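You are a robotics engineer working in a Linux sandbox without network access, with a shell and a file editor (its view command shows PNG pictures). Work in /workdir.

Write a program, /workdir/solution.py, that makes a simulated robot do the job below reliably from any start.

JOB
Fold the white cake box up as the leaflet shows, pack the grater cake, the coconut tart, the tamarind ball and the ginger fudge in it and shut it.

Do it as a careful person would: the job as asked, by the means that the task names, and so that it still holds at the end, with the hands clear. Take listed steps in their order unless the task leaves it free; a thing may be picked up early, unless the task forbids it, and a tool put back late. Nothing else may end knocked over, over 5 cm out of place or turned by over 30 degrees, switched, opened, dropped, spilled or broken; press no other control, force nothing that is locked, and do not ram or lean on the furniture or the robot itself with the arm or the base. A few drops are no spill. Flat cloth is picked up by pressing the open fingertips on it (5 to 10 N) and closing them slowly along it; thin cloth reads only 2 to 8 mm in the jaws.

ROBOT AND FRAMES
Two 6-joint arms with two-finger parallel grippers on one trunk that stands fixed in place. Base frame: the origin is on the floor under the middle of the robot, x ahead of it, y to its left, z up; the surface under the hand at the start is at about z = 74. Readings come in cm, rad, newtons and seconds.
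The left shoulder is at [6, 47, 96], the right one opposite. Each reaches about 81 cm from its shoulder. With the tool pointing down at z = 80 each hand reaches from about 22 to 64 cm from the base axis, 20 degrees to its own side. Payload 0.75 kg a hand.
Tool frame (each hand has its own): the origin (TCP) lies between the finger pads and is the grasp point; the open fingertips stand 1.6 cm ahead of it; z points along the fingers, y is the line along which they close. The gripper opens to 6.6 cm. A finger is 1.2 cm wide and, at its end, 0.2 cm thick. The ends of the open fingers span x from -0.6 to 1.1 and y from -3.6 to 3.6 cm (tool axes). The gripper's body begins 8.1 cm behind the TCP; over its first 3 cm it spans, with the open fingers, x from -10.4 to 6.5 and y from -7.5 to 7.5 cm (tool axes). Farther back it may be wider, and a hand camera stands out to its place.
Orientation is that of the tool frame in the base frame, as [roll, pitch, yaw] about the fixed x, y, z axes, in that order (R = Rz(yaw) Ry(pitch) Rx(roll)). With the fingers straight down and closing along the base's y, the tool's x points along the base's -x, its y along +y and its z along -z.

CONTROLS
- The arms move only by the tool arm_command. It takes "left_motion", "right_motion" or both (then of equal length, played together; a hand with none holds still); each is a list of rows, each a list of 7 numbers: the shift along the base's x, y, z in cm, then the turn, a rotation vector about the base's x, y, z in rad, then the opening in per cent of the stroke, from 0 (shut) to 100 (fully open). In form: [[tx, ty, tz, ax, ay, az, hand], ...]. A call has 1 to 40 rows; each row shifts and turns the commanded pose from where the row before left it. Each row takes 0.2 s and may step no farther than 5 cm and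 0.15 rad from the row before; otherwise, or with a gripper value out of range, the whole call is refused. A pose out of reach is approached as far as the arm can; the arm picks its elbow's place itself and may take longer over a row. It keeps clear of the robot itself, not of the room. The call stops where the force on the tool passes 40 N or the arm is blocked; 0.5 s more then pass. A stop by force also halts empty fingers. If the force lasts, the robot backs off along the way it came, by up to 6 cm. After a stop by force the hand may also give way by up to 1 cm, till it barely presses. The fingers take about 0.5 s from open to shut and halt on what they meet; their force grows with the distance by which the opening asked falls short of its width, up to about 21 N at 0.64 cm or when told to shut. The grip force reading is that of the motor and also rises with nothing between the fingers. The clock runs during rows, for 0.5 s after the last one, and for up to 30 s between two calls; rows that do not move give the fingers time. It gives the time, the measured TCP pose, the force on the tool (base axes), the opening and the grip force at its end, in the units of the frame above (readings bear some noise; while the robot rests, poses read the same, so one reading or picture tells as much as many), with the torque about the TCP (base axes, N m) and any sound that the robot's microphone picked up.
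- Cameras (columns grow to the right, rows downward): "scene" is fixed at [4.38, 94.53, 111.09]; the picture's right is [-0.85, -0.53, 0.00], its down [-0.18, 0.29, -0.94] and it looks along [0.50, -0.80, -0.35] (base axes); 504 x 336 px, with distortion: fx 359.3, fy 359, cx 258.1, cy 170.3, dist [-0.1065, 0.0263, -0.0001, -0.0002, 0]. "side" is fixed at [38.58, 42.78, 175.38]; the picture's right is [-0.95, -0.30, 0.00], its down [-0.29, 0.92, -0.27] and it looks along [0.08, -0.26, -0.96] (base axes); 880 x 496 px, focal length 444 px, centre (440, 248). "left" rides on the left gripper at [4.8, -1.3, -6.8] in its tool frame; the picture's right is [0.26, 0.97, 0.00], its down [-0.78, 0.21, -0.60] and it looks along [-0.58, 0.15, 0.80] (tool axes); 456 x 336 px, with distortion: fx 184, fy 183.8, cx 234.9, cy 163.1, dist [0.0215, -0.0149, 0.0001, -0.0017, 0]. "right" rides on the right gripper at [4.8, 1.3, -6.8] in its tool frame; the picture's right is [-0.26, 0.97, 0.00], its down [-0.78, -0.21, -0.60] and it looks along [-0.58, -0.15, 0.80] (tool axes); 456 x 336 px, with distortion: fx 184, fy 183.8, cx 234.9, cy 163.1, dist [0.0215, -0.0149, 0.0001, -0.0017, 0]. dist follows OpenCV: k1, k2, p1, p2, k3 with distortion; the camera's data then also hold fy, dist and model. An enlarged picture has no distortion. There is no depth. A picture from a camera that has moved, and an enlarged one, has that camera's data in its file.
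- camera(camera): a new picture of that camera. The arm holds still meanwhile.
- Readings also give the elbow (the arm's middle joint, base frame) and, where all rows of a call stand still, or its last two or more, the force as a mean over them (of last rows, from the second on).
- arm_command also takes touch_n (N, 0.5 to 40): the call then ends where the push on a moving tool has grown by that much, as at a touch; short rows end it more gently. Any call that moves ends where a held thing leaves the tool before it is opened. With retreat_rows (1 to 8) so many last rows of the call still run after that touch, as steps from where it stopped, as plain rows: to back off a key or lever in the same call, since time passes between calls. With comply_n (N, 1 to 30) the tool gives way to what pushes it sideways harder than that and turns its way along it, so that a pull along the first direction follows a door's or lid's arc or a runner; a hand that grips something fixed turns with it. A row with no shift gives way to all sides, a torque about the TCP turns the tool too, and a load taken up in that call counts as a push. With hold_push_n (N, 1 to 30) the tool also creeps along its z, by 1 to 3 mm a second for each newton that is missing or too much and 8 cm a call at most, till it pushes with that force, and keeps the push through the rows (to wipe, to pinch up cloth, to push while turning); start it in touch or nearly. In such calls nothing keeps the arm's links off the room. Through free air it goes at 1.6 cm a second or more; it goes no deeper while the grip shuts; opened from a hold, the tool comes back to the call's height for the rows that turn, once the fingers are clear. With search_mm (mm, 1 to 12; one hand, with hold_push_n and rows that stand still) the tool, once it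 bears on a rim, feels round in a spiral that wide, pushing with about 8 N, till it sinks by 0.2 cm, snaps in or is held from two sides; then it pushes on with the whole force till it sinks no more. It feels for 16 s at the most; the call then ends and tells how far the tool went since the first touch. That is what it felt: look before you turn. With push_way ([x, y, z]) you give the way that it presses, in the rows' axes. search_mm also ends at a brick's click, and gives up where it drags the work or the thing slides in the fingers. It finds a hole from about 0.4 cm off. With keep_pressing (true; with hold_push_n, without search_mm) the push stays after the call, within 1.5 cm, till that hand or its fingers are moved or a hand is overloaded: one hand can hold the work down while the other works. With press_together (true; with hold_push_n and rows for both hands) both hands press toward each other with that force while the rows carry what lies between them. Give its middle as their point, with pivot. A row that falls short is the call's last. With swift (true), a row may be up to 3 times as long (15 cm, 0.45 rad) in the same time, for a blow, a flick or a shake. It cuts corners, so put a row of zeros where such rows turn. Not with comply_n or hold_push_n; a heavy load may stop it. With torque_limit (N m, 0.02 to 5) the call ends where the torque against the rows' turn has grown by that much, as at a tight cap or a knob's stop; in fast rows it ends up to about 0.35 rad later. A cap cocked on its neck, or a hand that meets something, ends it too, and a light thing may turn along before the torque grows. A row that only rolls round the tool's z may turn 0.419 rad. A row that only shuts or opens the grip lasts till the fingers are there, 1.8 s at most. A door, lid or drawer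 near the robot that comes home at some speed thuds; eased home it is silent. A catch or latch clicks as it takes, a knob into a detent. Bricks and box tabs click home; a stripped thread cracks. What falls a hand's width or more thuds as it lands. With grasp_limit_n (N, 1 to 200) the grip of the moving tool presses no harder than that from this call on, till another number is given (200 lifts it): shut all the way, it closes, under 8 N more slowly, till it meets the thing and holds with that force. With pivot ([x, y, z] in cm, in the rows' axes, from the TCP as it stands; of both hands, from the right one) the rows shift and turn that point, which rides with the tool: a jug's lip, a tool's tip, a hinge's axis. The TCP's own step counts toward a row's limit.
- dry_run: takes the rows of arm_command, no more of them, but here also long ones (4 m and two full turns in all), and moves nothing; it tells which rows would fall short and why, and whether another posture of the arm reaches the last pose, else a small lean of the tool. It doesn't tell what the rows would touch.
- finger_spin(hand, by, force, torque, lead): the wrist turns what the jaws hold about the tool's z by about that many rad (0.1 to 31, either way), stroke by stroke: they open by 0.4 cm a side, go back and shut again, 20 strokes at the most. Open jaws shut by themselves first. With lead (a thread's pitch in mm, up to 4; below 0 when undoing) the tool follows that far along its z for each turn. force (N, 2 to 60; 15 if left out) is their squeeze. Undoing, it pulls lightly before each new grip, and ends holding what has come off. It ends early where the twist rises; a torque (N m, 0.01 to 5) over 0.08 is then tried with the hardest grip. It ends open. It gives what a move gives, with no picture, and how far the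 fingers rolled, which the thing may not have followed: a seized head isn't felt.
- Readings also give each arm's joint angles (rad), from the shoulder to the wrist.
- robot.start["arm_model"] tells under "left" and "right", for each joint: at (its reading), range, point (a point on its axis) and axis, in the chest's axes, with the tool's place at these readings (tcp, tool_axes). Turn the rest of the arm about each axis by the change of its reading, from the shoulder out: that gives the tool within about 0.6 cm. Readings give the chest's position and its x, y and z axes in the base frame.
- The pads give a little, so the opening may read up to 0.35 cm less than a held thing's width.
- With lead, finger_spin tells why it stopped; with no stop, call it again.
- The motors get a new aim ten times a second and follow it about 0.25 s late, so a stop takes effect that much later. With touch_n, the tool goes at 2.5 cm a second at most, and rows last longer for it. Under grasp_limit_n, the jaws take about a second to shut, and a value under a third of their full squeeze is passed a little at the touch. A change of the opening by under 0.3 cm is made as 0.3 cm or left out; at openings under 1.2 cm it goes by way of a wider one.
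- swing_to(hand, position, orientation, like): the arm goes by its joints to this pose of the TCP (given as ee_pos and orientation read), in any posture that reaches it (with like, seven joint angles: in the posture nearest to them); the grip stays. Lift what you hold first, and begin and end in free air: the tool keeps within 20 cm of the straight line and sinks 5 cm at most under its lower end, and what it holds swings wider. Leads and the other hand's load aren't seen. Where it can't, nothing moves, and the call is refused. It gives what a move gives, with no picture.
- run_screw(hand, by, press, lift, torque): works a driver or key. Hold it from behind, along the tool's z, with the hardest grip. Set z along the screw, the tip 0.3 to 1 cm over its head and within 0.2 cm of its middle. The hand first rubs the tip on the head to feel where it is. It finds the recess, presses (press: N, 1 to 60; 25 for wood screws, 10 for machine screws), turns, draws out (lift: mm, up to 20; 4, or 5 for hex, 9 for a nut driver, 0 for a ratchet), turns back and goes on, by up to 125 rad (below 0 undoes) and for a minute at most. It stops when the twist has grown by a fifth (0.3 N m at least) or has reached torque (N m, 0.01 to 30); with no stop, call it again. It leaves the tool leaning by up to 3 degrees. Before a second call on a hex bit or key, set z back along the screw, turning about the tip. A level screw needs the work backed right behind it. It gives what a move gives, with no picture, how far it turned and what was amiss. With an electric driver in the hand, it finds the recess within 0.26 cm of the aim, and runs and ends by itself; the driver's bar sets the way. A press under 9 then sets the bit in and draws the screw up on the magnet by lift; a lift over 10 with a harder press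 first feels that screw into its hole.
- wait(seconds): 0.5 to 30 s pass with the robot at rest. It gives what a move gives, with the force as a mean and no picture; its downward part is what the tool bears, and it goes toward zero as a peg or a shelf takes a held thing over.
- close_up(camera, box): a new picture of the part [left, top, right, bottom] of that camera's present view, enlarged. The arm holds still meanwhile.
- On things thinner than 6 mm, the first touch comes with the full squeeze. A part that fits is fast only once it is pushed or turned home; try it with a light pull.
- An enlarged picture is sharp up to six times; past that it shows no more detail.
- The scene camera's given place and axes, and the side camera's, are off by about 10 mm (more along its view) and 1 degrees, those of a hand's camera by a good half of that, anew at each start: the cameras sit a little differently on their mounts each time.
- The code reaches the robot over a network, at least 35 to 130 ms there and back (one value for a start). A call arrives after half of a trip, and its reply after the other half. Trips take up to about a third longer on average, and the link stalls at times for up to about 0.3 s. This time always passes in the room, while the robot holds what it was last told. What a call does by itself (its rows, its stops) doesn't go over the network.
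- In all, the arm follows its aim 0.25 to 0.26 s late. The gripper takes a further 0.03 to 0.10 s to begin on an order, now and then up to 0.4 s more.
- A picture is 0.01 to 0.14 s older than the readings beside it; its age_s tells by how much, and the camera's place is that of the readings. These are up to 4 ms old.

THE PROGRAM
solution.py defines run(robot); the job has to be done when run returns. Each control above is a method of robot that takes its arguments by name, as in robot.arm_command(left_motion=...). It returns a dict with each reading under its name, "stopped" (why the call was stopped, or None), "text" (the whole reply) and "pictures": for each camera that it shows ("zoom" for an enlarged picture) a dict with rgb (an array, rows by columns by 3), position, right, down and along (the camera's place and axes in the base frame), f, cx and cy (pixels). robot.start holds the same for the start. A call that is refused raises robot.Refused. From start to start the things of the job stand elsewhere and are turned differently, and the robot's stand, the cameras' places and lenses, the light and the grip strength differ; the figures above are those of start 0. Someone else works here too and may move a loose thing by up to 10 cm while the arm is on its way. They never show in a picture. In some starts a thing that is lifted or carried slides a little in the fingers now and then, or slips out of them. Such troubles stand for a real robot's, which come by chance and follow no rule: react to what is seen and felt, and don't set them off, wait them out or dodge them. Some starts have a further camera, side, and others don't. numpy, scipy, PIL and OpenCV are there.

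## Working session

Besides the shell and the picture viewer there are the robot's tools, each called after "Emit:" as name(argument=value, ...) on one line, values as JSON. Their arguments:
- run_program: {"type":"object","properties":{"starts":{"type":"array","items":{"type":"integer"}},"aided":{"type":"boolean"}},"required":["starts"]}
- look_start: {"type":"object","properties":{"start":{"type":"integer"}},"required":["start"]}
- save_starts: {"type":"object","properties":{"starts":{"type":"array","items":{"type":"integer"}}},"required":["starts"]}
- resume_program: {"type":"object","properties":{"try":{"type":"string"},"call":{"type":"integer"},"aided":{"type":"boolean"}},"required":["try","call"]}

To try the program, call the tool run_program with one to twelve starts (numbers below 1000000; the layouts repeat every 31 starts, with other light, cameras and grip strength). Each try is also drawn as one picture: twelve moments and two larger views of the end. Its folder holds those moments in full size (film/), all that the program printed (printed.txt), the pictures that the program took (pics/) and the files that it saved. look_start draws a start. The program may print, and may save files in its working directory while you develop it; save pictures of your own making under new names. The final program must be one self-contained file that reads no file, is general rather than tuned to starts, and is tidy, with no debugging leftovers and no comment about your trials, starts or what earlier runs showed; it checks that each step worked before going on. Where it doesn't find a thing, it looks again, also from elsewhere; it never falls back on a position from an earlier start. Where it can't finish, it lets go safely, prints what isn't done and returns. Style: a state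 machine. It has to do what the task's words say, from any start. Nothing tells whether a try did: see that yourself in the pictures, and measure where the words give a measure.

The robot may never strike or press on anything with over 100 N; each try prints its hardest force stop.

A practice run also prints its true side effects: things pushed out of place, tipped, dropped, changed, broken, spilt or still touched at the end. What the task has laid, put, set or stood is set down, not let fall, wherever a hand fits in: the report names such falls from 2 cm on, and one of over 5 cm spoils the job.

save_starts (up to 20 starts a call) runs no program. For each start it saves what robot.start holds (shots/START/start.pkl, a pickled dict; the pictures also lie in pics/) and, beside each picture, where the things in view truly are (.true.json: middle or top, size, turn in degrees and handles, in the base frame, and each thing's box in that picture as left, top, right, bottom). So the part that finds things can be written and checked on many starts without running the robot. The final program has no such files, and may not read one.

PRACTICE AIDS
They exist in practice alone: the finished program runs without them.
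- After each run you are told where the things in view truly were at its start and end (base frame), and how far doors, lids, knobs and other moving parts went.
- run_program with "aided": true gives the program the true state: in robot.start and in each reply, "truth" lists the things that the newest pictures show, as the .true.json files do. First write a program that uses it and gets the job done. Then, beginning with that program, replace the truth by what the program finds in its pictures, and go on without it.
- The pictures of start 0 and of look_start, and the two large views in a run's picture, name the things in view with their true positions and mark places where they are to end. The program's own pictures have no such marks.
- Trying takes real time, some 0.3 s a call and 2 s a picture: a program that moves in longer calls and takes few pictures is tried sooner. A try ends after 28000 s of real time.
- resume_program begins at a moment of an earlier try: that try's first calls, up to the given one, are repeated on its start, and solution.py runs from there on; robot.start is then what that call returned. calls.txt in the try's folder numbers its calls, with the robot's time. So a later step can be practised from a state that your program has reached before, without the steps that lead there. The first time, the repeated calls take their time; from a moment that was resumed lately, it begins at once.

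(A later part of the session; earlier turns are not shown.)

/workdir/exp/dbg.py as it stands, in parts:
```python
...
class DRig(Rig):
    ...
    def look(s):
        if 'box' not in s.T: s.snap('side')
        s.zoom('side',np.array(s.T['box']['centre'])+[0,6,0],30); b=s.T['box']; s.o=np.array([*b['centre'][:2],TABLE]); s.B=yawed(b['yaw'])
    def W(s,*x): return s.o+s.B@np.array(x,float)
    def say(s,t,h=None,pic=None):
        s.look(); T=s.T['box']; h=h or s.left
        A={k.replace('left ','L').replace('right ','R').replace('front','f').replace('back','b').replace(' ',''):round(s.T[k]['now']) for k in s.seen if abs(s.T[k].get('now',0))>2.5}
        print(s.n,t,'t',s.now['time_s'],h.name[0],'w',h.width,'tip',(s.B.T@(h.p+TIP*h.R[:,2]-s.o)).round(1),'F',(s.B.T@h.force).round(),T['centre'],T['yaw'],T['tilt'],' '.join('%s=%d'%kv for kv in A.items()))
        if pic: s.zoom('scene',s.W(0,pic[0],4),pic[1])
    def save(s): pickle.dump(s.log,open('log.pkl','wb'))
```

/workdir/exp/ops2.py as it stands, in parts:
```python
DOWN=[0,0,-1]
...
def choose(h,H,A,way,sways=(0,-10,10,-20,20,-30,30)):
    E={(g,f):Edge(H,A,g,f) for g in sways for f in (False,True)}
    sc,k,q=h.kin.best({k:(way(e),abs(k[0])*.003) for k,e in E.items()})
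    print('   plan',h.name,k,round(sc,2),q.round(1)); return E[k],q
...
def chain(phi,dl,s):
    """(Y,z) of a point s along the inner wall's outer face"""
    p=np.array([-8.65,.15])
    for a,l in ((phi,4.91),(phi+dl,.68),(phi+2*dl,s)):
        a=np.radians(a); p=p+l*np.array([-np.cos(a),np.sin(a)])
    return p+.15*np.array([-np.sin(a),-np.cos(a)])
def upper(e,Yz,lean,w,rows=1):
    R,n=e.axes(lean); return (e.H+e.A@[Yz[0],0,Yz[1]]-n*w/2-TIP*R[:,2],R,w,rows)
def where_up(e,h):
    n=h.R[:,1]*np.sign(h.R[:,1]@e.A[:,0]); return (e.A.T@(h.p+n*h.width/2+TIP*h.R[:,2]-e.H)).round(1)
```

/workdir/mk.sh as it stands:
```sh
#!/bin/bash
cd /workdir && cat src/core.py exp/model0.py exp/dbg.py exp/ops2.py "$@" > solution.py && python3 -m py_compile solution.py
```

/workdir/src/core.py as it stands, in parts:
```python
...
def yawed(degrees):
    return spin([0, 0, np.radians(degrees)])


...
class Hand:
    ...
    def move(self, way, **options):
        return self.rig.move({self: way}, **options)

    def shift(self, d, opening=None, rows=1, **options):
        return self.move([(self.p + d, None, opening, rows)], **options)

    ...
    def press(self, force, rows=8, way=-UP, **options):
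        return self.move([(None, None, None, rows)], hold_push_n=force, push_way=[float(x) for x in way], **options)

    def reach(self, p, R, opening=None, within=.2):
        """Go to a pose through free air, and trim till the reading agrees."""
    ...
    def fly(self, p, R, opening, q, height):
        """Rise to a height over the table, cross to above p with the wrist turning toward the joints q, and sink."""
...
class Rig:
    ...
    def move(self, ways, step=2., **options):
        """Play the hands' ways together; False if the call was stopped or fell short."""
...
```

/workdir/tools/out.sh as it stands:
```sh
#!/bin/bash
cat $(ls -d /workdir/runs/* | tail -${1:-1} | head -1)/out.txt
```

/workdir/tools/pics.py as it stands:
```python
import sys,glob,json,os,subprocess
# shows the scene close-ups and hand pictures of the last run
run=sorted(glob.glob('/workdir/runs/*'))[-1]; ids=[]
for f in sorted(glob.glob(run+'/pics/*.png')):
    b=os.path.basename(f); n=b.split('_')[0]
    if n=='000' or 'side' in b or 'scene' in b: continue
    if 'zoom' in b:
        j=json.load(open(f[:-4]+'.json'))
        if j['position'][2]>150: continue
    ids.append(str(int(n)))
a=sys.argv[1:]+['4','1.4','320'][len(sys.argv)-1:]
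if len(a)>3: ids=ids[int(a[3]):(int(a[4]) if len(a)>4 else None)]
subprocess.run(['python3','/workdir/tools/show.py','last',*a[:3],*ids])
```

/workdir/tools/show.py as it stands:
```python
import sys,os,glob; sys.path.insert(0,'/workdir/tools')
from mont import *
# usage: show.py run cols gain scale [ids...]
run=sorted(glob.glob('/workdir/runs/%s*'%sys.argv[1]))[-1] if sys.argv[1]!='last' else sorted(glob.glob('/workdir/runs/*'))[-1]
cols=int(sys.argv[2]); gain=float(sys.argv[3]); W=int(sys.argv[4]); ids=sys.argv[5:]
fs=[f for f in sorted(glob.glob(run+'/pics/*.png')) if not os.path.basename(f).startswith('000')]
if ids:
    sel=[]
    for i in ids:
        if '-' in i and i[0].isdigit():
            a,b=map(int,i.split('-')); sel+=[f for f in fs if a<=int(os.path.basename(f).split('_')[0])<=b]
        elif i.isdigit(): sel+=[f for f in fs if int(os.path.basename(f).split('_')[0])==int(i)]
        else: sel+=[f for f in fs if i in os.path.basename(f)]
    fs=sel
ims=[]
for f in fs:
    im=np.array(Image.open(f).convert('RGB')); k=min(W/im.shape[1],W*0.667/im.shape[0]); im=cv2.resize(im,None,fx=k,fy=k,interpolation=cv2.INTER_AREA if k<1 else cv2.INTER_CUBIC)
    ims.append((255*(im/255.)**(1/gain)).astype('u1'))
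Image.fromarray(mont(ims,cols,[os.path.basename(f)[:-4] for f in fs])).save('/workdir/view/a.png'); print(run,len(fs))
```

Emit:
resume_program(try="053_start0", call=230, aided=true)

```text
start 0: the program ran to its end; ended at 300 s after 27 calls; force stops 0; side effects: sweet box is still touched; sweet box inner is still touched; picture: runs/057_start0/film.png
truly, at the start (base frame, cm): white cake box middle [41.0, 19.8, 74.1], turned 17.0 degrees; grater cake middle [45.0, -8.2, 75.5], turned -69.0 degrees; white cake box inside top [41.0, 19.9, 74.3], turned 17.0 degrees; coconut tart middle [47.3, -15.9, 75.4], turned -73.0 degrees; tamarind ball middle [53.0, -5.7, 75.7], turned -73.0 degrees; ginger fudge middle [55.4, -13.4, 75.4], turned 7.0 degrees; white cake box left side middle [30.9, 16.7, 74.1], turned to 0.0 degrees (shut 90.0, open 0.0); white cake box left front ear middle [34.1, 5.9, 74.1], turned to -0.0 degrees (shut 90.0, open 0.0); white cake box front wall middle [44.2, 9.1, 74.1], turned to -0.0 degrees (shut 90.0, open 0.0); white cake box wall top middle [45.0, 6.4, 74.1], turned to -0.0 degrees (shut 90.0, open 0.0); white cake box left back ear middle [27.7, 27.3, 74.1], turned to 0.0 degrees (shut 90.0, open 0.0); cooling tray middle [50.2, -10.8, 74.6], turned -73.0 degrees; white cake box inner wall middle [45.8, 3.8, 74.1], turned to 0.0 degrees (shut 90.0, open 0.0); white cake box back wall middle [37.9, 30.4, 74.1], turned to -0.0 degrees (shut 90.0, open 0.0); white cake box right side middle [51.2, 22.8, 74.1], turned to 0.0 degrees (shut 90.0, open 0.0); white cake box right front ear middle [54.4, 12.0, 74.1], turned to -0.0 degrees (shut 90.0, open 0.0)
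truly, at the end (base frame, cm): white cake box middle [40.7, 21.7, 74.1], turned -13.0 degrees; grater cake middle [45.5, -11.4, 75.5], turned -70.0 degrees; white cake box inside top [40.7, 21.9, 74.3], turned -13.0 degrees; coconut tart middle [47.4, -16.0, 75.4], turned -73.0 degrees; tamarind ball middle [53.0, -5.8, 75.7], turned -72.0 degrees; ginger fudge middle [55.4, -13.4, 75.4], turned 7.0 degrees; white cake box wall top middle [38.7, 13.1, 79.3], turned to 53.2 degrees (shut 90.0, open 0.0); white cake box inner wall middle [39.3, 15.7, 79.8], turned to 35.0 degrees (shut 90.0, open 0.0); white cake box front wall middle [38.7, 13.1, 76.6], turned to 84.5 degrees (shut 90.0, open 0.0); white cake box left front ear middle [33.2, 16.0, 77.1], turned to 110.5 degrees (shut 90.0, open 0.0); white cake box back wall middle [43.3, 32.6, 74.1], turned to 0.1 degrees (shut 90.0, open 0.0); white cake box left back ear middle [36.9, 32.0, 77.1], turned to 73.6 degrees (shut 90.0, open 0.0); white cake box right back ear middle [48.7, 29.1, 77.1], turned to 75.8 degrees (shut 90.0, open 0.0); white cake box right front ear middle [44.8, 13.2, 77.1], turned to 109.9 degrees (shut 90.0, open 0.0); white cake box left side middle [32.3, 23.7, 76.6], turned to 77.9 degrees (shut 90.0, open 0.0); white cake box right side middle [49.1, 19.8, 76.6], turned to 78.0 degrees (shut 90.0, open 0.0)
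truly, parts that move: white cake box left side turns from 90 (shut) to 0 (open) degrees: 0 at the start, 0 to 77.9 on the way, 77.9 at the end; white cake box left front ear turns from 90 (shut) to 0 (open) degrees: -0 at the start, -0 to 115.4 on the way, 110.5 at the end; white cake box front wall turns from 90 (shut) to 0 (open) degrees: -0 at the start, -0 to 97.3 on the way, 84.5 at the end; white cake box wall top turns from 90 (shut) to 0 (open) degrees: -0 at the start, -0 to 53.2 on the way, 53.2 at the end; white cake box left back ear turns from 90 (shut) to 0 (open) degrees: 0 at the start, 0 to 73.7 on the way, 73.6 at the end; white cake box inner wall turns from 90 (shut) to 0 (open) degrees: 0 at the start, 0 to 35 on the way, 35 at the end; white cake box back wall turns from 90 (shut) to 0 (open) degrees: -0 at the start, -0 to 0.1 on the way, 0.1 at the end; white cake box right side turns from 90 (shut) to 0 (open) degrees: 0 at the start, 0 to 78 on the way, 78 at the end
```

```bash
cd /workdir; tools/out.sh; tail -1 $(ls -d runs/* | tail -1)/calls.txt | cut -c1-150; python3 tools/pics.py 4 1.4 360 1
```

```text
   plan right (0, False) 0.13 [ 1.   0.7  1.7  1.3  0.3 -0. ]
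8 down [-20.1  -0.1   0.5] t 285.0 r w 0.0 tip [ -1.5 -20.1   0.5] F [-4. -7.  7.] [40.3, 21.3, 74.1] -13.0 0 innerwall=8 Lbear=74 Rbear=76 Lside=68 Rside=75 Lfear=73 Rfear=73
10 in [-18.5  -0.4   0.1] t 287.6 r w 0.0 tip [ -1.3 -18.7   0.1] F [ -5. -25.  13.] [40.5, 21.5, 74.1] -13.0 0 innerwall=9 Lbear=74 Rbear=76 Lside=68 Rside=75 Lfear=73 Rfear=73
12 4 [-15.   -0.4   5.8] t 289.5 r w 0.0 tip [ -1.4 -15.6   5.8] F [ 2. -5. -4.] [40.7, 21.8, 74.1] -13.0 0 innerwall=28 walltop=16 Lbear=74 Rbear=76 fwall=19 Lside=68 Rside=75 Lfear=73 Rfear=73
14 8 [-7.5  0.5  8.1] t 291.8 r w 0.0 tip [-2.4 -8.1  8.1] F [ -5. -20.   1.] [40.7, 21.8, 74.1] -13.0 0 innerwall=17 walltop=9 fwall=84 Lfear=87 Lbear=74 Rbear=76 Rfear=87 Lside=68 Rside=71
16 10 [-5.   0.3  7.7] t 294.5 r w 6.12 tip [-2.2 -8.2  6.1] F [-4. -9.  7.] [40.7, 21.8, 74.1] -13.0 0 walltop=17 innerwall=26 fwall=97 Lfear=109 Lbear=74 Rbear=76 Rfear=114 Lside=68 Rside=70
20 11 [-5.   0.3  6.8] t 296.1 r w 6.15 tip [-2.1 -8.2  5.1] F [ 0. 12. 14.] [40.7, 21.8, 74.1] -13.0 0 walltop=31 fwall=96 innerwall=32 Lfear=115 Lbear=74 Rbear=76 Rfear=114 Lside=72 Rside=72
23 12 [-5.2  0.3  6.4] t 297.6 r w 5.81 tip [-2.1 -8.3  4.8] F [-2.  7. 21.] [40.7, 21.8, 74.1] -13.0 0 walltop=43 fwall=92 innerwall=33 Lfear=115 Lbear=74 Rbear=76 Rfear=115 Lside=75 Rside=75
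26 13 [-5.8  0.3  6.2] t 299.6 r w 3.4 tip [-2.2 -7.7  5.3] F [-8. -8. 27.] [40.7, 21.7, 74.1] -13.0 0 walltop=53 innerwall=35 fwall=84 Lfear=110 Lbear=74 Rbear=76 Rfear=110 Lside=78 Rside=78
257 299.7 s close_up
/workdir/runs/057_start0 4
```

View /workdir/view/a.png

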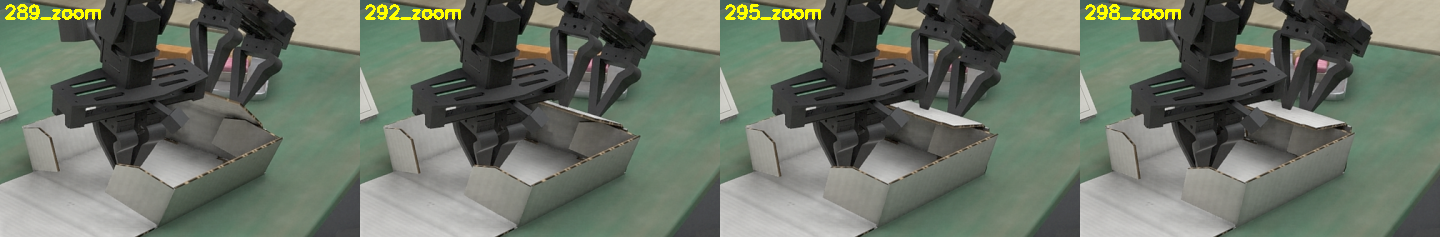

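```bash
cd /workdir; cat > exp/e32.py <<'EOF'
def run(robot):
    r=DRig(robot); r.look(); h=r.right; h.opening=0; r.left.opening=0
    r.left.press(14,4,keep_pressing=True); L=28; b=np.array([0,.4])
    def way(e):
        return [upper(e,(-20.3,3),40,0),upper(e,(-20.3,.9),40,0)]+[upper(e,chain(p,np.interp(p,(0,70),(6,14)),3.8),np.interp(p,(20,70),(40,L)),0,2) for p in (5,15,30,45,55,62,68)]+[upper(e,chain(73,d,s)+b,L,w,4) for d,s,w in ((28,3.7,4.5),(45,3.6,6))]
    e,q=choose(h,r.W(-1.5,0,0),r.B@yawed(90),way); w=way(e)
    h.fly(*w[0][:3],q,10); h.reach(*w[1][:3],within=.3); h.press(1,5); r.say('down %s'%where_up(e,h),h)
    h.shift(e.A@[2.4,0,0],rows=10,hold_push_n=1,push_way=DOWN); r.say('in %s'%where_up(e,h),h)
    j=2
    for i in (8,9,10):
        h.move(w[j:i+1]); j=i+1; r.say('%d %s'%(i,where_up(e,h)),h,pic=(-6,12) if i>9 else None)
    for F in (10,14,18,22):
        h.press(F,8); r.say('F%d %s'%(F,where_up(e,h)),h,pic=(-6,12) if F in(14,22) else None)
    r.save()
EOF
./mk.sh exp/e32.py
```

```text
(no output)
```

Emit:
resume_program(try="053_start0", call=230, aided=true)

```text
start 0: the program ran to its end; ended at 304 s after 28 calls; force stops 0; side effects: sweet box is still touched; sweet box inner is still touched; picture: runs/058_start0/film.png
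truly, at the start (base frame, cm): white cake box middle [41.0, 19.8, 74.1], turned 17.0 degrees; grater cake middle [45.0, -8.2, 75.5], turned -69.0 degrees; white cake box inside top [41.0, 19.9, 74.3], turned 17.0 degrees; coconut tart middle [47.3, -15.9, 75.4], turned -73.0 degrees; tamarind ball middle [53.0, -5.7, 75.7], turned -73.0 degrees; ginger fudge middle [55.4, -13.4, 75.4], turned 7.0 degrees; white cake box left side middle [30.9, 16.7, 74.1], turned to 0.0 degrees (shut 90.0, open 0.0); white cake box left front ear middle [34.1, 5.9, 74.1], turned to -0.0 degrees (shut 90.0, open 0.0); white cake box front wall middle [44.2, 9.1, 74.1], turned to -0.0 degrees (shut 90.0, open 0.0); white cake box wall top middle [45.0, 6.4, 74.1], turned to -0.0 degrees (shut 90.0, open 0.0); white cake box left back ear middle [27.7, 27.3, 74.1], turned to 0.0 degrees (shut 90.0, open 0.0); cooling tray middle [50.2, -10.8, 74.6], turned -73.0 degrees; white cake box inner wall middle [45.8, 3.8, 74.1], turned to 0.0 degrees (shut 90.0, open 0.0); white cake box back wall middle [37.9, 30.4, 74.1], turned to -0.0 degrees (shut 90.0, open 0.0); white cake box right side middle [51.2, 22.8, 74.1], turned to 0.0 degrees (shut 90.0, open 0.0); white cake box right front ear middle [54.4, 12.0, 74.1], turned to -0.0 degrees (shut 90.0, open 0.0)
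truly, at the end (base frame, cm): white cake box middle [40.6, 21.5, 74.1], turned -13.0 degrees; grater cake middle [45.5, -11.4, 75.5], turned -70.0 degrees; white cake box inside top [40.6, 21.7, 74.3], turned -13.0 degrees; coconut tart middle [47.4, -16.0, 75.4], turned -73.0 degrees; tamarind ball middle [53.0, -5.8, 75.7], turned -72.0 degrees; ginger fudge middle [55.4, -13.4, 75.4], turned 7.0 degrees; white cake box wall top middle [38.9, 14.7, 79.0], turned to 45.0 degrees (shut 90.0, open 0.0); white cake box front wall middle [38.7, 13.7, 76.5], turned to 105.5 degrees (shut 90.0, open 0.0); white cake box inner wall middle [39.6, 17.3, 79.7], turned to 18.8 degrees (shut 90.0, open 0.0); white cake box back wall middle [43.1, 32.4, 74.1], turned to 0.1 degrees (shut 90.0, open 0.0); white cake box left front ear middle [31.8, 17.5, 77.0], turned to 146.1 degrees (shut 90.0, open 0.0); white cake box left back ear middle [36.2, 31.9, 77.4], turned to 73.6 degrees (shut 90.0, open 0.0); white cake box right back ear middle [49.0, 28.8, 77.4], turned to 75.8 degrees (shut 90.0, open 0.0); white cake box right front ear middle [46.5, 14.1, 77.0], turned to 146.2 degrees (shut 90.0, open 0.0); white cake box left side middle [31.7, 23.6, 76.4], turned to 67.3 degrees (shut 90.0, open 0.0); white cake box right side middle [49.4, 19.4, 76.4], turned to 69.0 degrees (shut 90.0, open 0.0)
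truly, parts that move: white cake box left side turns from 90 (shut) to 0 (open) degrees: 0 at the start, 0 to 67.7 on the way, 67.3 at the end; white cake box left front ear turns from 90 (shut) to 0 (open) degrees: -0 at the start, -0 to 146.5 on the way, 146.1 at the end; white cake box front wall turns from 90 (shut) to 0 (open) degrees: -0 at the start, -0 to 105.5 on the way, 105.5 at the end; white cake box wall top turns from 90 (shut) to 0 (open) degrees: -0 at the start, -0 to 45 on the way, 45 at the end; white cake box left back ear turns from 90 (shut) to 0 (open) degrees: 0 at the start, 0 to 73.7 on the way, 73.6 at the end; white cake box inner wall turns from 90 (shut) to 0 (open) degrees: 0 at the start, 0 to 22.1 on the way, 18.8 at the end; white cake box back wall turns from 90 (shut) to 0 (open) degrees: -0 at the start, -0 to 0.1 on the way, 0.1 at the end; white cake box right side turns from 90 (shut) to 0 (open) degrees: 0 at the start, 0 to 75 on the way, 69 at the end
```

```bash
cd /workdir; tools/out.sh; tail -1 $(ls -d runs/* | tail -1)/calls.txt | cut -c1-150; python3 tools/pics.py 4 1.4 400 1
```

```text
   plan right (0, False) 0.13 [ 1.   0.7  1.7  1.3  0.3 -0. ]
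8 down [-20.1  -0.1   0.6] t 285.2 r w 0.0 tip [ -1.5 -20.1   0.6] F [-3. -6.  6.] [40.3, 21.3, 74.1] -13.0 0 innerwall=8 Lbear=74 Rbear=76 Lside=68 Rside=75 Lfear=73 Rfear=73
10 in [-18.4  -0.4   0.1] t 287.8 r w 0.0 tip [ -1.4 -18.7   0.1] F [ -5. -25.  13.] [40.5, 21.5, 74.1] -13.0 0 innerwall=9 Lbear=74 Rbear=76 Lside=68 Rside=75 Lfear=73 Rfear=73
12 8 [-9.8 -0.1  9. ] t 291.3 r w 0.0 tip [ -1.7 -10.2   9. ] F [ -4. -19.   2.] [40.6, 21.6, 74.1] -13.0 0 innerwall=18 walltop=11 fwall=66 Lbear=74 Rbear=76 Lfear=79 Lside=68 Rfear=80 Rside=71
14 9 [-7.5  0.1  9.1] t 292.7 r w 4.45 tip [-1.9 -9.7  8. ] F [ -4. -17.   2.] [40.6, 21.5, 74.1] -13.0 0 innerwall=16 walltop=10 fwall=84 Lbear=74 Lfear=87 Rbear=76 Rfear=87 Lside=68 Rside=71
16 10 [-6.3  0.1  7.6] t 294.1 r w 5.95 tip [-1.9 -9.2  6.2] F [ -5. -17.   6.] [40.6, 21.5, 74.1] -13.0 0 walltop=12 innerwall=17 fwall=96 Lfear=105 Lbear=74 Rbear=76 Rfear=108 Lside=68 Rside=71
20 F10 [-5.9  0.1  7.1] t 296.5 r w 6.02 tip [-1.9 -8.8  5.6] F [-2. -4. 11.] [40.6, 21.5, 74.1] -13.0 0 walltop=16 innerwall=20 fwall=99 Lfear=116 Lbear=74 Rbear=76 Rfear=120 Lside=67 Rside=68
22 F14 [-5.4  0.1  6.7] t 298.8 r w 6.09 tip [-1.9 -8.3  5.1] F [-1. -1. 13.] [40.6, 21.5, 74.1] -13.0 0 walltop=28 fwall=100 innerwall=22 Lfear=121 Lbear=74 Rbear=76 Rfear=121 Lside=66 Rside=66
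25 F18 [-5.1  0.1  6.3] t 301.1 r w 6.12 tip [-1.9 -7.9  4.7] F [-0. -0. 18.] [40.6, 21.5, 74.1] -13.0 0 walltop=37 fwall=102 innerwall=22 Lfear=132 Lbear=74 Rbear=76 Rfear=132 Lside=68 Rside=67
27 F22 [-4.6  0.1  6. ] t 303.3 r w 6.09 tip [-2.  -7.5  4.3] F [-2. -7. 23.] [40.6, 21.5, 74.1] -13.0 0 walltop=45 fwall=106 innerwall=19 Lfear=146 Lbear=74 Rbear=76 Rfear=146 Lside=68 Rside=69
258 303.5 s close_up
/workdir/runs/058_start0 3
```

View /workdir/view/a.png

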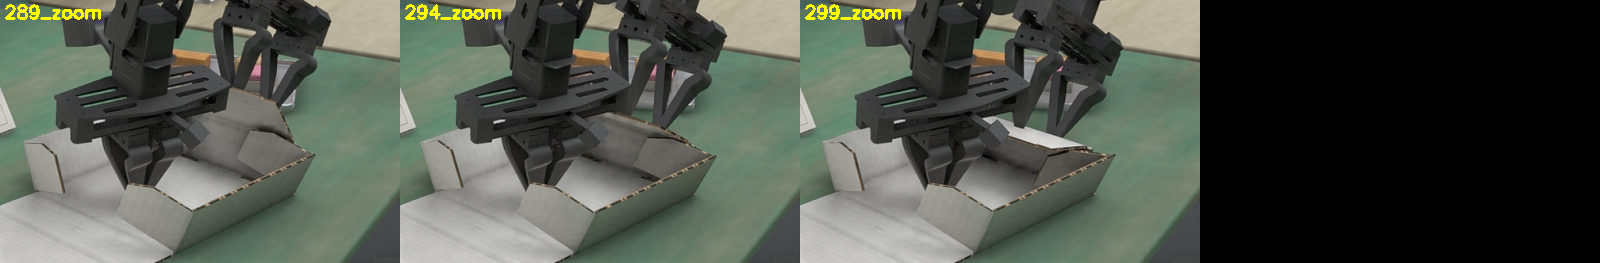

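```bash
cd /workdir; ls; ls exp runs | head -120; cat src/core.py
```

```text
__pycache__
exp
mk.sh
pics
runs
shots
solution.py
src
start0
tools
view
exp:
arm.py
core_old.py
dbg.py
e1.py
e10.py
e11.py
e12.py
e13.py
e14.py
e15.py
e16.py
e17.py
e18.py
e19.py
e2.py
e20.py
e21.py
e22.py
e23.py
e24.py
e25.py
e26.py
e27.py
e28.py
e29.py
e3.py
e30.py
e31.py
e32.py
e33.py
e4.py
e5.py
e6.py
e7.py
e8.py
e9.py
kin.py
lib.py
model0.py
ops.py
ops2.py
ops2_old.py

runs:
003_start3
004_start14
005_start3
006_start0
007_start0
008_start0
009_start0
010_start0
011_start0
012_start0
013_start0
014_start0
015_start0
016_start0
017_start0
018_start0
019_start0
020_start0
021_start0
022_start0
023_start0
024_start0
025_start0
026_start0
027_start0
028_start0
029_start0
030_start0
031_start0
032_start0
033_start0
034_start0
035_start0
036_start0
037_start0
038_start0
039_start0
040_start0
041_start0
042_start0
043_start0
044_start0
045_start0
046_start0
047_start0
048_start0
049_start0
050_start0
051_start0
052_start0
053_start0
054_start0
055_start0
055_start14
055_start3
056_start14
057_start0
058_start0
import numpy as np
import cv2
from scipy.spatial.transform import Rotation

TABLE = 74.0
UP = np.array([0., 0., 1.])
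STROKE = 6.6
TIP = 1.6
FLIP = np.diag([-1., -1., 1.])


# ---------------------------------------------------------------- geometry

def unit(v):
    v = np.asarray(v, float)
    return v / np.linalg.norm(v)


def spin(v):
    """Rotation matrix of a rotation vector."""
    return cv2.Rodrigues(np.asarray(v, float))[0]


def rotvec(R):
    return Rotation.from_matrix(R).as_rotvec()


def yawed(degrees):
    return spin([0, 0, np.radians(degrees)])


def frame(z, y):
    """Tool axes with the fingers along z that close along y."""
    z = unit(z)
    y = unit(y - z * (z @ y))
    return np.array([np.cross(y, z), y, z]).T


# ---------------------------------------------------------------- arms

class Kinematics:
    """Closed-form model of one arm, used to choose postures that keep off the joints' ends."""
    JOINTS = [0, 1, 3, 4, 5, 6]
    FRICTION = np.array([.003, .0175, .009, .004, .005, .004])
    HULL = np.array([[0, 7.5, -8.1], [0, -7.5, -8.1], [0, 7.5, -11], [0, -7.5, -11], [-10.4, 2, -8.1],
                     [-10.4, -2, -8.1], [6.5, 2.5, -6.5], [6.5, -2.5, -6.5], [0, 0, -20]])

    def __init__(self, model, chest):
        self.at = np.array(model['at'])[self.JOINTS]
        self.low, self.high = np.array(model['range'])[self.JOINTS].T
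        self.axes = np.array([unit(a) for a in np.array(model['axis'])[self.JOINTS]])
        self.points = np.array(model['point'])[self.JOINTS] + chest
        self.shoulder, elbow, wrist = self.points[[1, 2, 4]]
        u, _, v = np.linalg.svd(np.array(model['tool_axes']).T)
        self.tool = u @ v
        self.offset = self.tool.T @ (np.array(model['tcp']) + chest - wrist)
        self.upper, self.fore = np.linalg.norm(elbow - self.shoulder), np.linalg.norm(wrist - elbow)
        self.zero = self.arm_angles(wrist)
        self.wrist_axes = frame(self.axes[3], self.axes[4])
        self.straight = self.tool.T @ spin(self.axes[4] * self.at[4]) @ self.wrist_axes

    def arm_angles(self, wrist):
        d = wrist - self.shoulder
        n, a, b = np.linalg.norm(d), self.upper, self.fore
        lift = np.arccos(np.clip((a * a + n * n - b * b) / (2 * a * n), -1, 1))
        bend = np.arccos(np.clip((a * a + b * b - n * n) / (2 * a * b), -1, 1))
        return np.array([np.arctan2(d[1], d[0]) * self.axes[0, 2], -np.arcsin(d[2] / n) - lift, -bend])

    def orientation(self, q):
        R = np.eye(3)
        for axis, angle in zip(self.axes, q - self.at):
            R = R @ spin(axis * angle)
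        return R @ self.tool

    def lag(self, q, p, sense):
        """Shift and turn by which friction keeps the tool at p behind its command when the joints move so."""
        R, origin, shift, turn = np.eye(3), np.zeros(3), np.zeros(3), np.zeros(3)
        joints = []
        for axis, point, angle in zip(self.axes, self.points, q - self.at):
            joints.append((R @ axis, R @ point + origin))
            R = R @ spin(axis * angle)
            origin = joints[-1][1] - R @ point
        friction = self.FRICTION * [1, np.linalg.norm((joints[4][1] - self.shoulder)[:2]) / 45, 1, 1, 1, 1]
        for (axis, point), angle in zip(joints, friction * sense):
            shift, turn = shift + angle * np.cross(axis, p - point), turn + angle * axis
        return shift, turn

    def postures(self, p, R, near):
        """Both wrist solutions for a pose, the one nearer to the joints `near` first."""
        d = self.arm_angles(p - R @ self.offset) - self.zero
        A = spin(self.axes[0] * d[0]) @ spin(self.axes[1] * d[1]) @ spin(self.axes[2] * d[2])
        M = self.wrist_axes.T @ A.T @ R @ self.straight
        a, b, c = np.arctan2(M[1, 2], M[0, 2]), np.arccos(np.clip(M[2, 2], -1, 1)), np.arctan2(M[2, 1], -M[2, 0])
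        found = []
        for w in ((a, b, c), (a + np.pi, -b, c + np.pi)):
            q = np.r_[self.at[:3] + d, self.at[3] + w[0], w[1], self.at[5] + w[2]]
            q[[3, 5]] += 2 * np.pi * np.round((near - q)[[3, 5]] / (2 * np.pi))
            found.append(q)
        return sorted(found, key=lambda q: np.abs(q - near).sum())

    def margin(self, q, p, R):
        """Room (about rad) to the joints' ends, the wrist's dead point, the table and the robot's stand."""
        hull = p + self.HULL @ R.T
        stretch = self.upper + self.fore - np.linalg.norm(p - R @ self.offset - self.shoulder)
        stand = np.maximum(hull[:, 0] - 19, hull[:, 2] - 86).min()
        return min((q - self.low).min(), (self.high - q).min(), stretch / 3, abs(q[4]) - .12,
                   (hull[:, 2].min() - TABLE) / 8, stand / 8)

    def follow(self, q, way):
        """Joints at the end of straight moves through the poses, and the least margin on the way."""
        worst = np.inf
        for (p, R, *_), (P, Q, *_) in zip([way[0]] + way[:-1], way):
            turn = rotvec(Q @ R.T)
            n = int(max(np.linalg.norm(P - p) / 5, np.linalg.norm(turn) / .2)) + 1
            for k in range(1, n + 1):
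                pose = p + (P - p) * k / n, spin(turn * k / n) @ R
                q = self.postures(*pose, q)[0]
                worst = min(worst, self.margin(q, *pose))
        return q, worst

    def best(self, ways):
        """Of {key: (way, cost)}, the one with most room: (score, key, first joints)."""
        found = []
        for key, (way, cost) in ways.items():
            q = max(self.postures(*way[0][:2], np.zeros(6)), key=lambda q: q[4])
            found.append((min(self.follow(q, way)[1], .25) - cost, key, q))
        return max(found, key=lambda f: f[0])


class Hand:
    """One arm: its readings, the opening last asked of it and the way in which each joint last moved."""

    def __init__(self, rig, name, start):
        self.rig, self.name = rig, name
        self.kin = Kinematics(start['arm_model'][name], np.array(start['chest position']))
        self.opening, self.sense = min(STROKE, self.width), np.zeros(6)

    p = property(lambda self: np.array(self.rig.now[self.name + '_ee_pos'], float))
    R = property(lambda self: Rotation.from_euler('xyz', self.rig.now[self.name + '_orientation']).as_matrix())
    q = property(lambda self: np.array(self.rig.now[self.name + '_joint angles'])[Kinematics.JOINTS])
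    tip = property(lambda self: self.p + TIP * self.R[:, 2])
    width = property(lambda self: self.rig.now[self.name + '_width'])
    force = property(lambda self: np.array(self.rig.now[self.name + '_ft_force']))

    def poses(self, way, step):
        """Short steps from here through waypoints (position, orientation, opening[, least rows]); None keeps a value."""
        p, R, w = self.p, self.R, self.opening
        yield p, R, w
        for P, Q, W, *least in way:
            P, Q, W = (p if P is None else P), (R if Q is None else Q), (w if W is None else W)
            turn = rotvec(Q @ R.T)
            n = int(max(np.ceil(np.linalg.norm(P - p) / step), np.ceil(np.linalg.norm(turn) / .13), 1, *least))
            for k in np.arange(1, n + 1) / n:
                yield p + (P - p) * k, spin(turn * k) @ R, w + (W - w) * k
            p, R, w = P, Q, W

    def rows(self, way, step):
        """Rows for a way, each ahead of the wanted pose by what the joints' friction takes."""
        rows, q, last = [], self.q, None
        for p, R, w in self.poses(way, step):
            q, before = self.kin.postures(p, R, q)[0], q
            if last:
                self.sense = np.clip(self.sense + (q - before) / .0015, -1, 1)
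            shift, turn = self.kin.lag(q, p, self.sense)
            aim = p + shift, spin(turn) @ R
            if last:
                shift, turn = aim[0] - last[0], rotvec(aim[1] @ last[1].T)
                n = int(max(np.linalg.norm(shift) / 4.9, np.linalg.norm(turn) / .149)) + 1
                rows += [[float(x) for x in (*shift / n, *turn / n, np.clip(w / STROKE * 100, 0, 100))]] * n
            last, self.opening = aim, w
        return rows

    def move(self, way, **options):
        return self.rig.move({self: way}, **options)

    def shift(self, d, opening=None, rows=1, **options):
        return self.move([(self.p + d, None, opening, rows)], **options)

    def grip(self, opening, rows=4, **options):
        return self.move([(None, None, opening, rows)], **options)

    def press(self, force, rows=8, way=-UP, **options):
        return self.move([(None, None, None, rows)], hold_push_n=force, push_way=[float(x) for x in way], **options)

    def reach(self, p, R, opening=None, within=.2):
        """Go to a pose through free air, and trim till the reading agrees."""
        for _ in range(3):
            if np.linalg.norm(p - self.p) < within and np.linalg.norm(rotvec(R @ self.R.T)) < within / 6:
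                break
            if not self.move([(p, R, opening, 2)]):
                return False
        return True

    def fly(self, p, R, opening, q, height):
        """Rise to a height over the table, cross to above p with the wrist turning toward the joints q, and sink."""
        start, q0 = self.p, self.q
        a, b = (np.r_[x[:2], max(x[2], TABLE + height)] for x in (start, p))
        n = int(np.abs(q - q0).max() / .5) + 1
        way = [(a, self.R, None)] if a[2] > start[2] + .5 else []
        way += [(a + (b - a) * k / n, self.kin.orientation(q0 + (q - q0) * k / n), opening) for k in range(1, n)]
        return self.move(way + [(b, R, opening), (p, R, opening)], step=3.5)


class Rig:
    """The robot with its latest readings."""

    def __init__(self, robot, start):
        self.robot, self.now = robot, dict(robot.start)
        self.left, self.right = Hand(self, 'left', start), Hand(self, 'right', start)

    def call(self, control, **arguments):
        reply = getattr(self.robot, control)(**arguments)
        self.now.update(reply)
        return reply

    def move(self, ways, step=2., **options):
        """Play the hands' ways together; False if the call was stopped or fell short."""
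        rows = {hand: hand.rows(way, step) for hand, way in ways.items()}
        before = {hand: hand.q for hand in ways}
        n = max(map(len, rows.values()))
        for own in rows.values():
            own += [[0.] * 6 + own[-1][6:]] * (n - len(own))
        for k in range(0, n, 40):
            reply = self.call('arm_command', **{h.name + '_motion': r[k:k + 40] for h, r in rows.items()}, **options)
            done = not reply['stopped'] and 'out of reach' not in reply['text']
            if not done:
                break
        if not done or 'hold_push_n' in options:
            for hand, q in before.items():
                hand.sense = np.clip(hand.sense + (hand.q - q) / .003, -1, 1) * done
        return done
```

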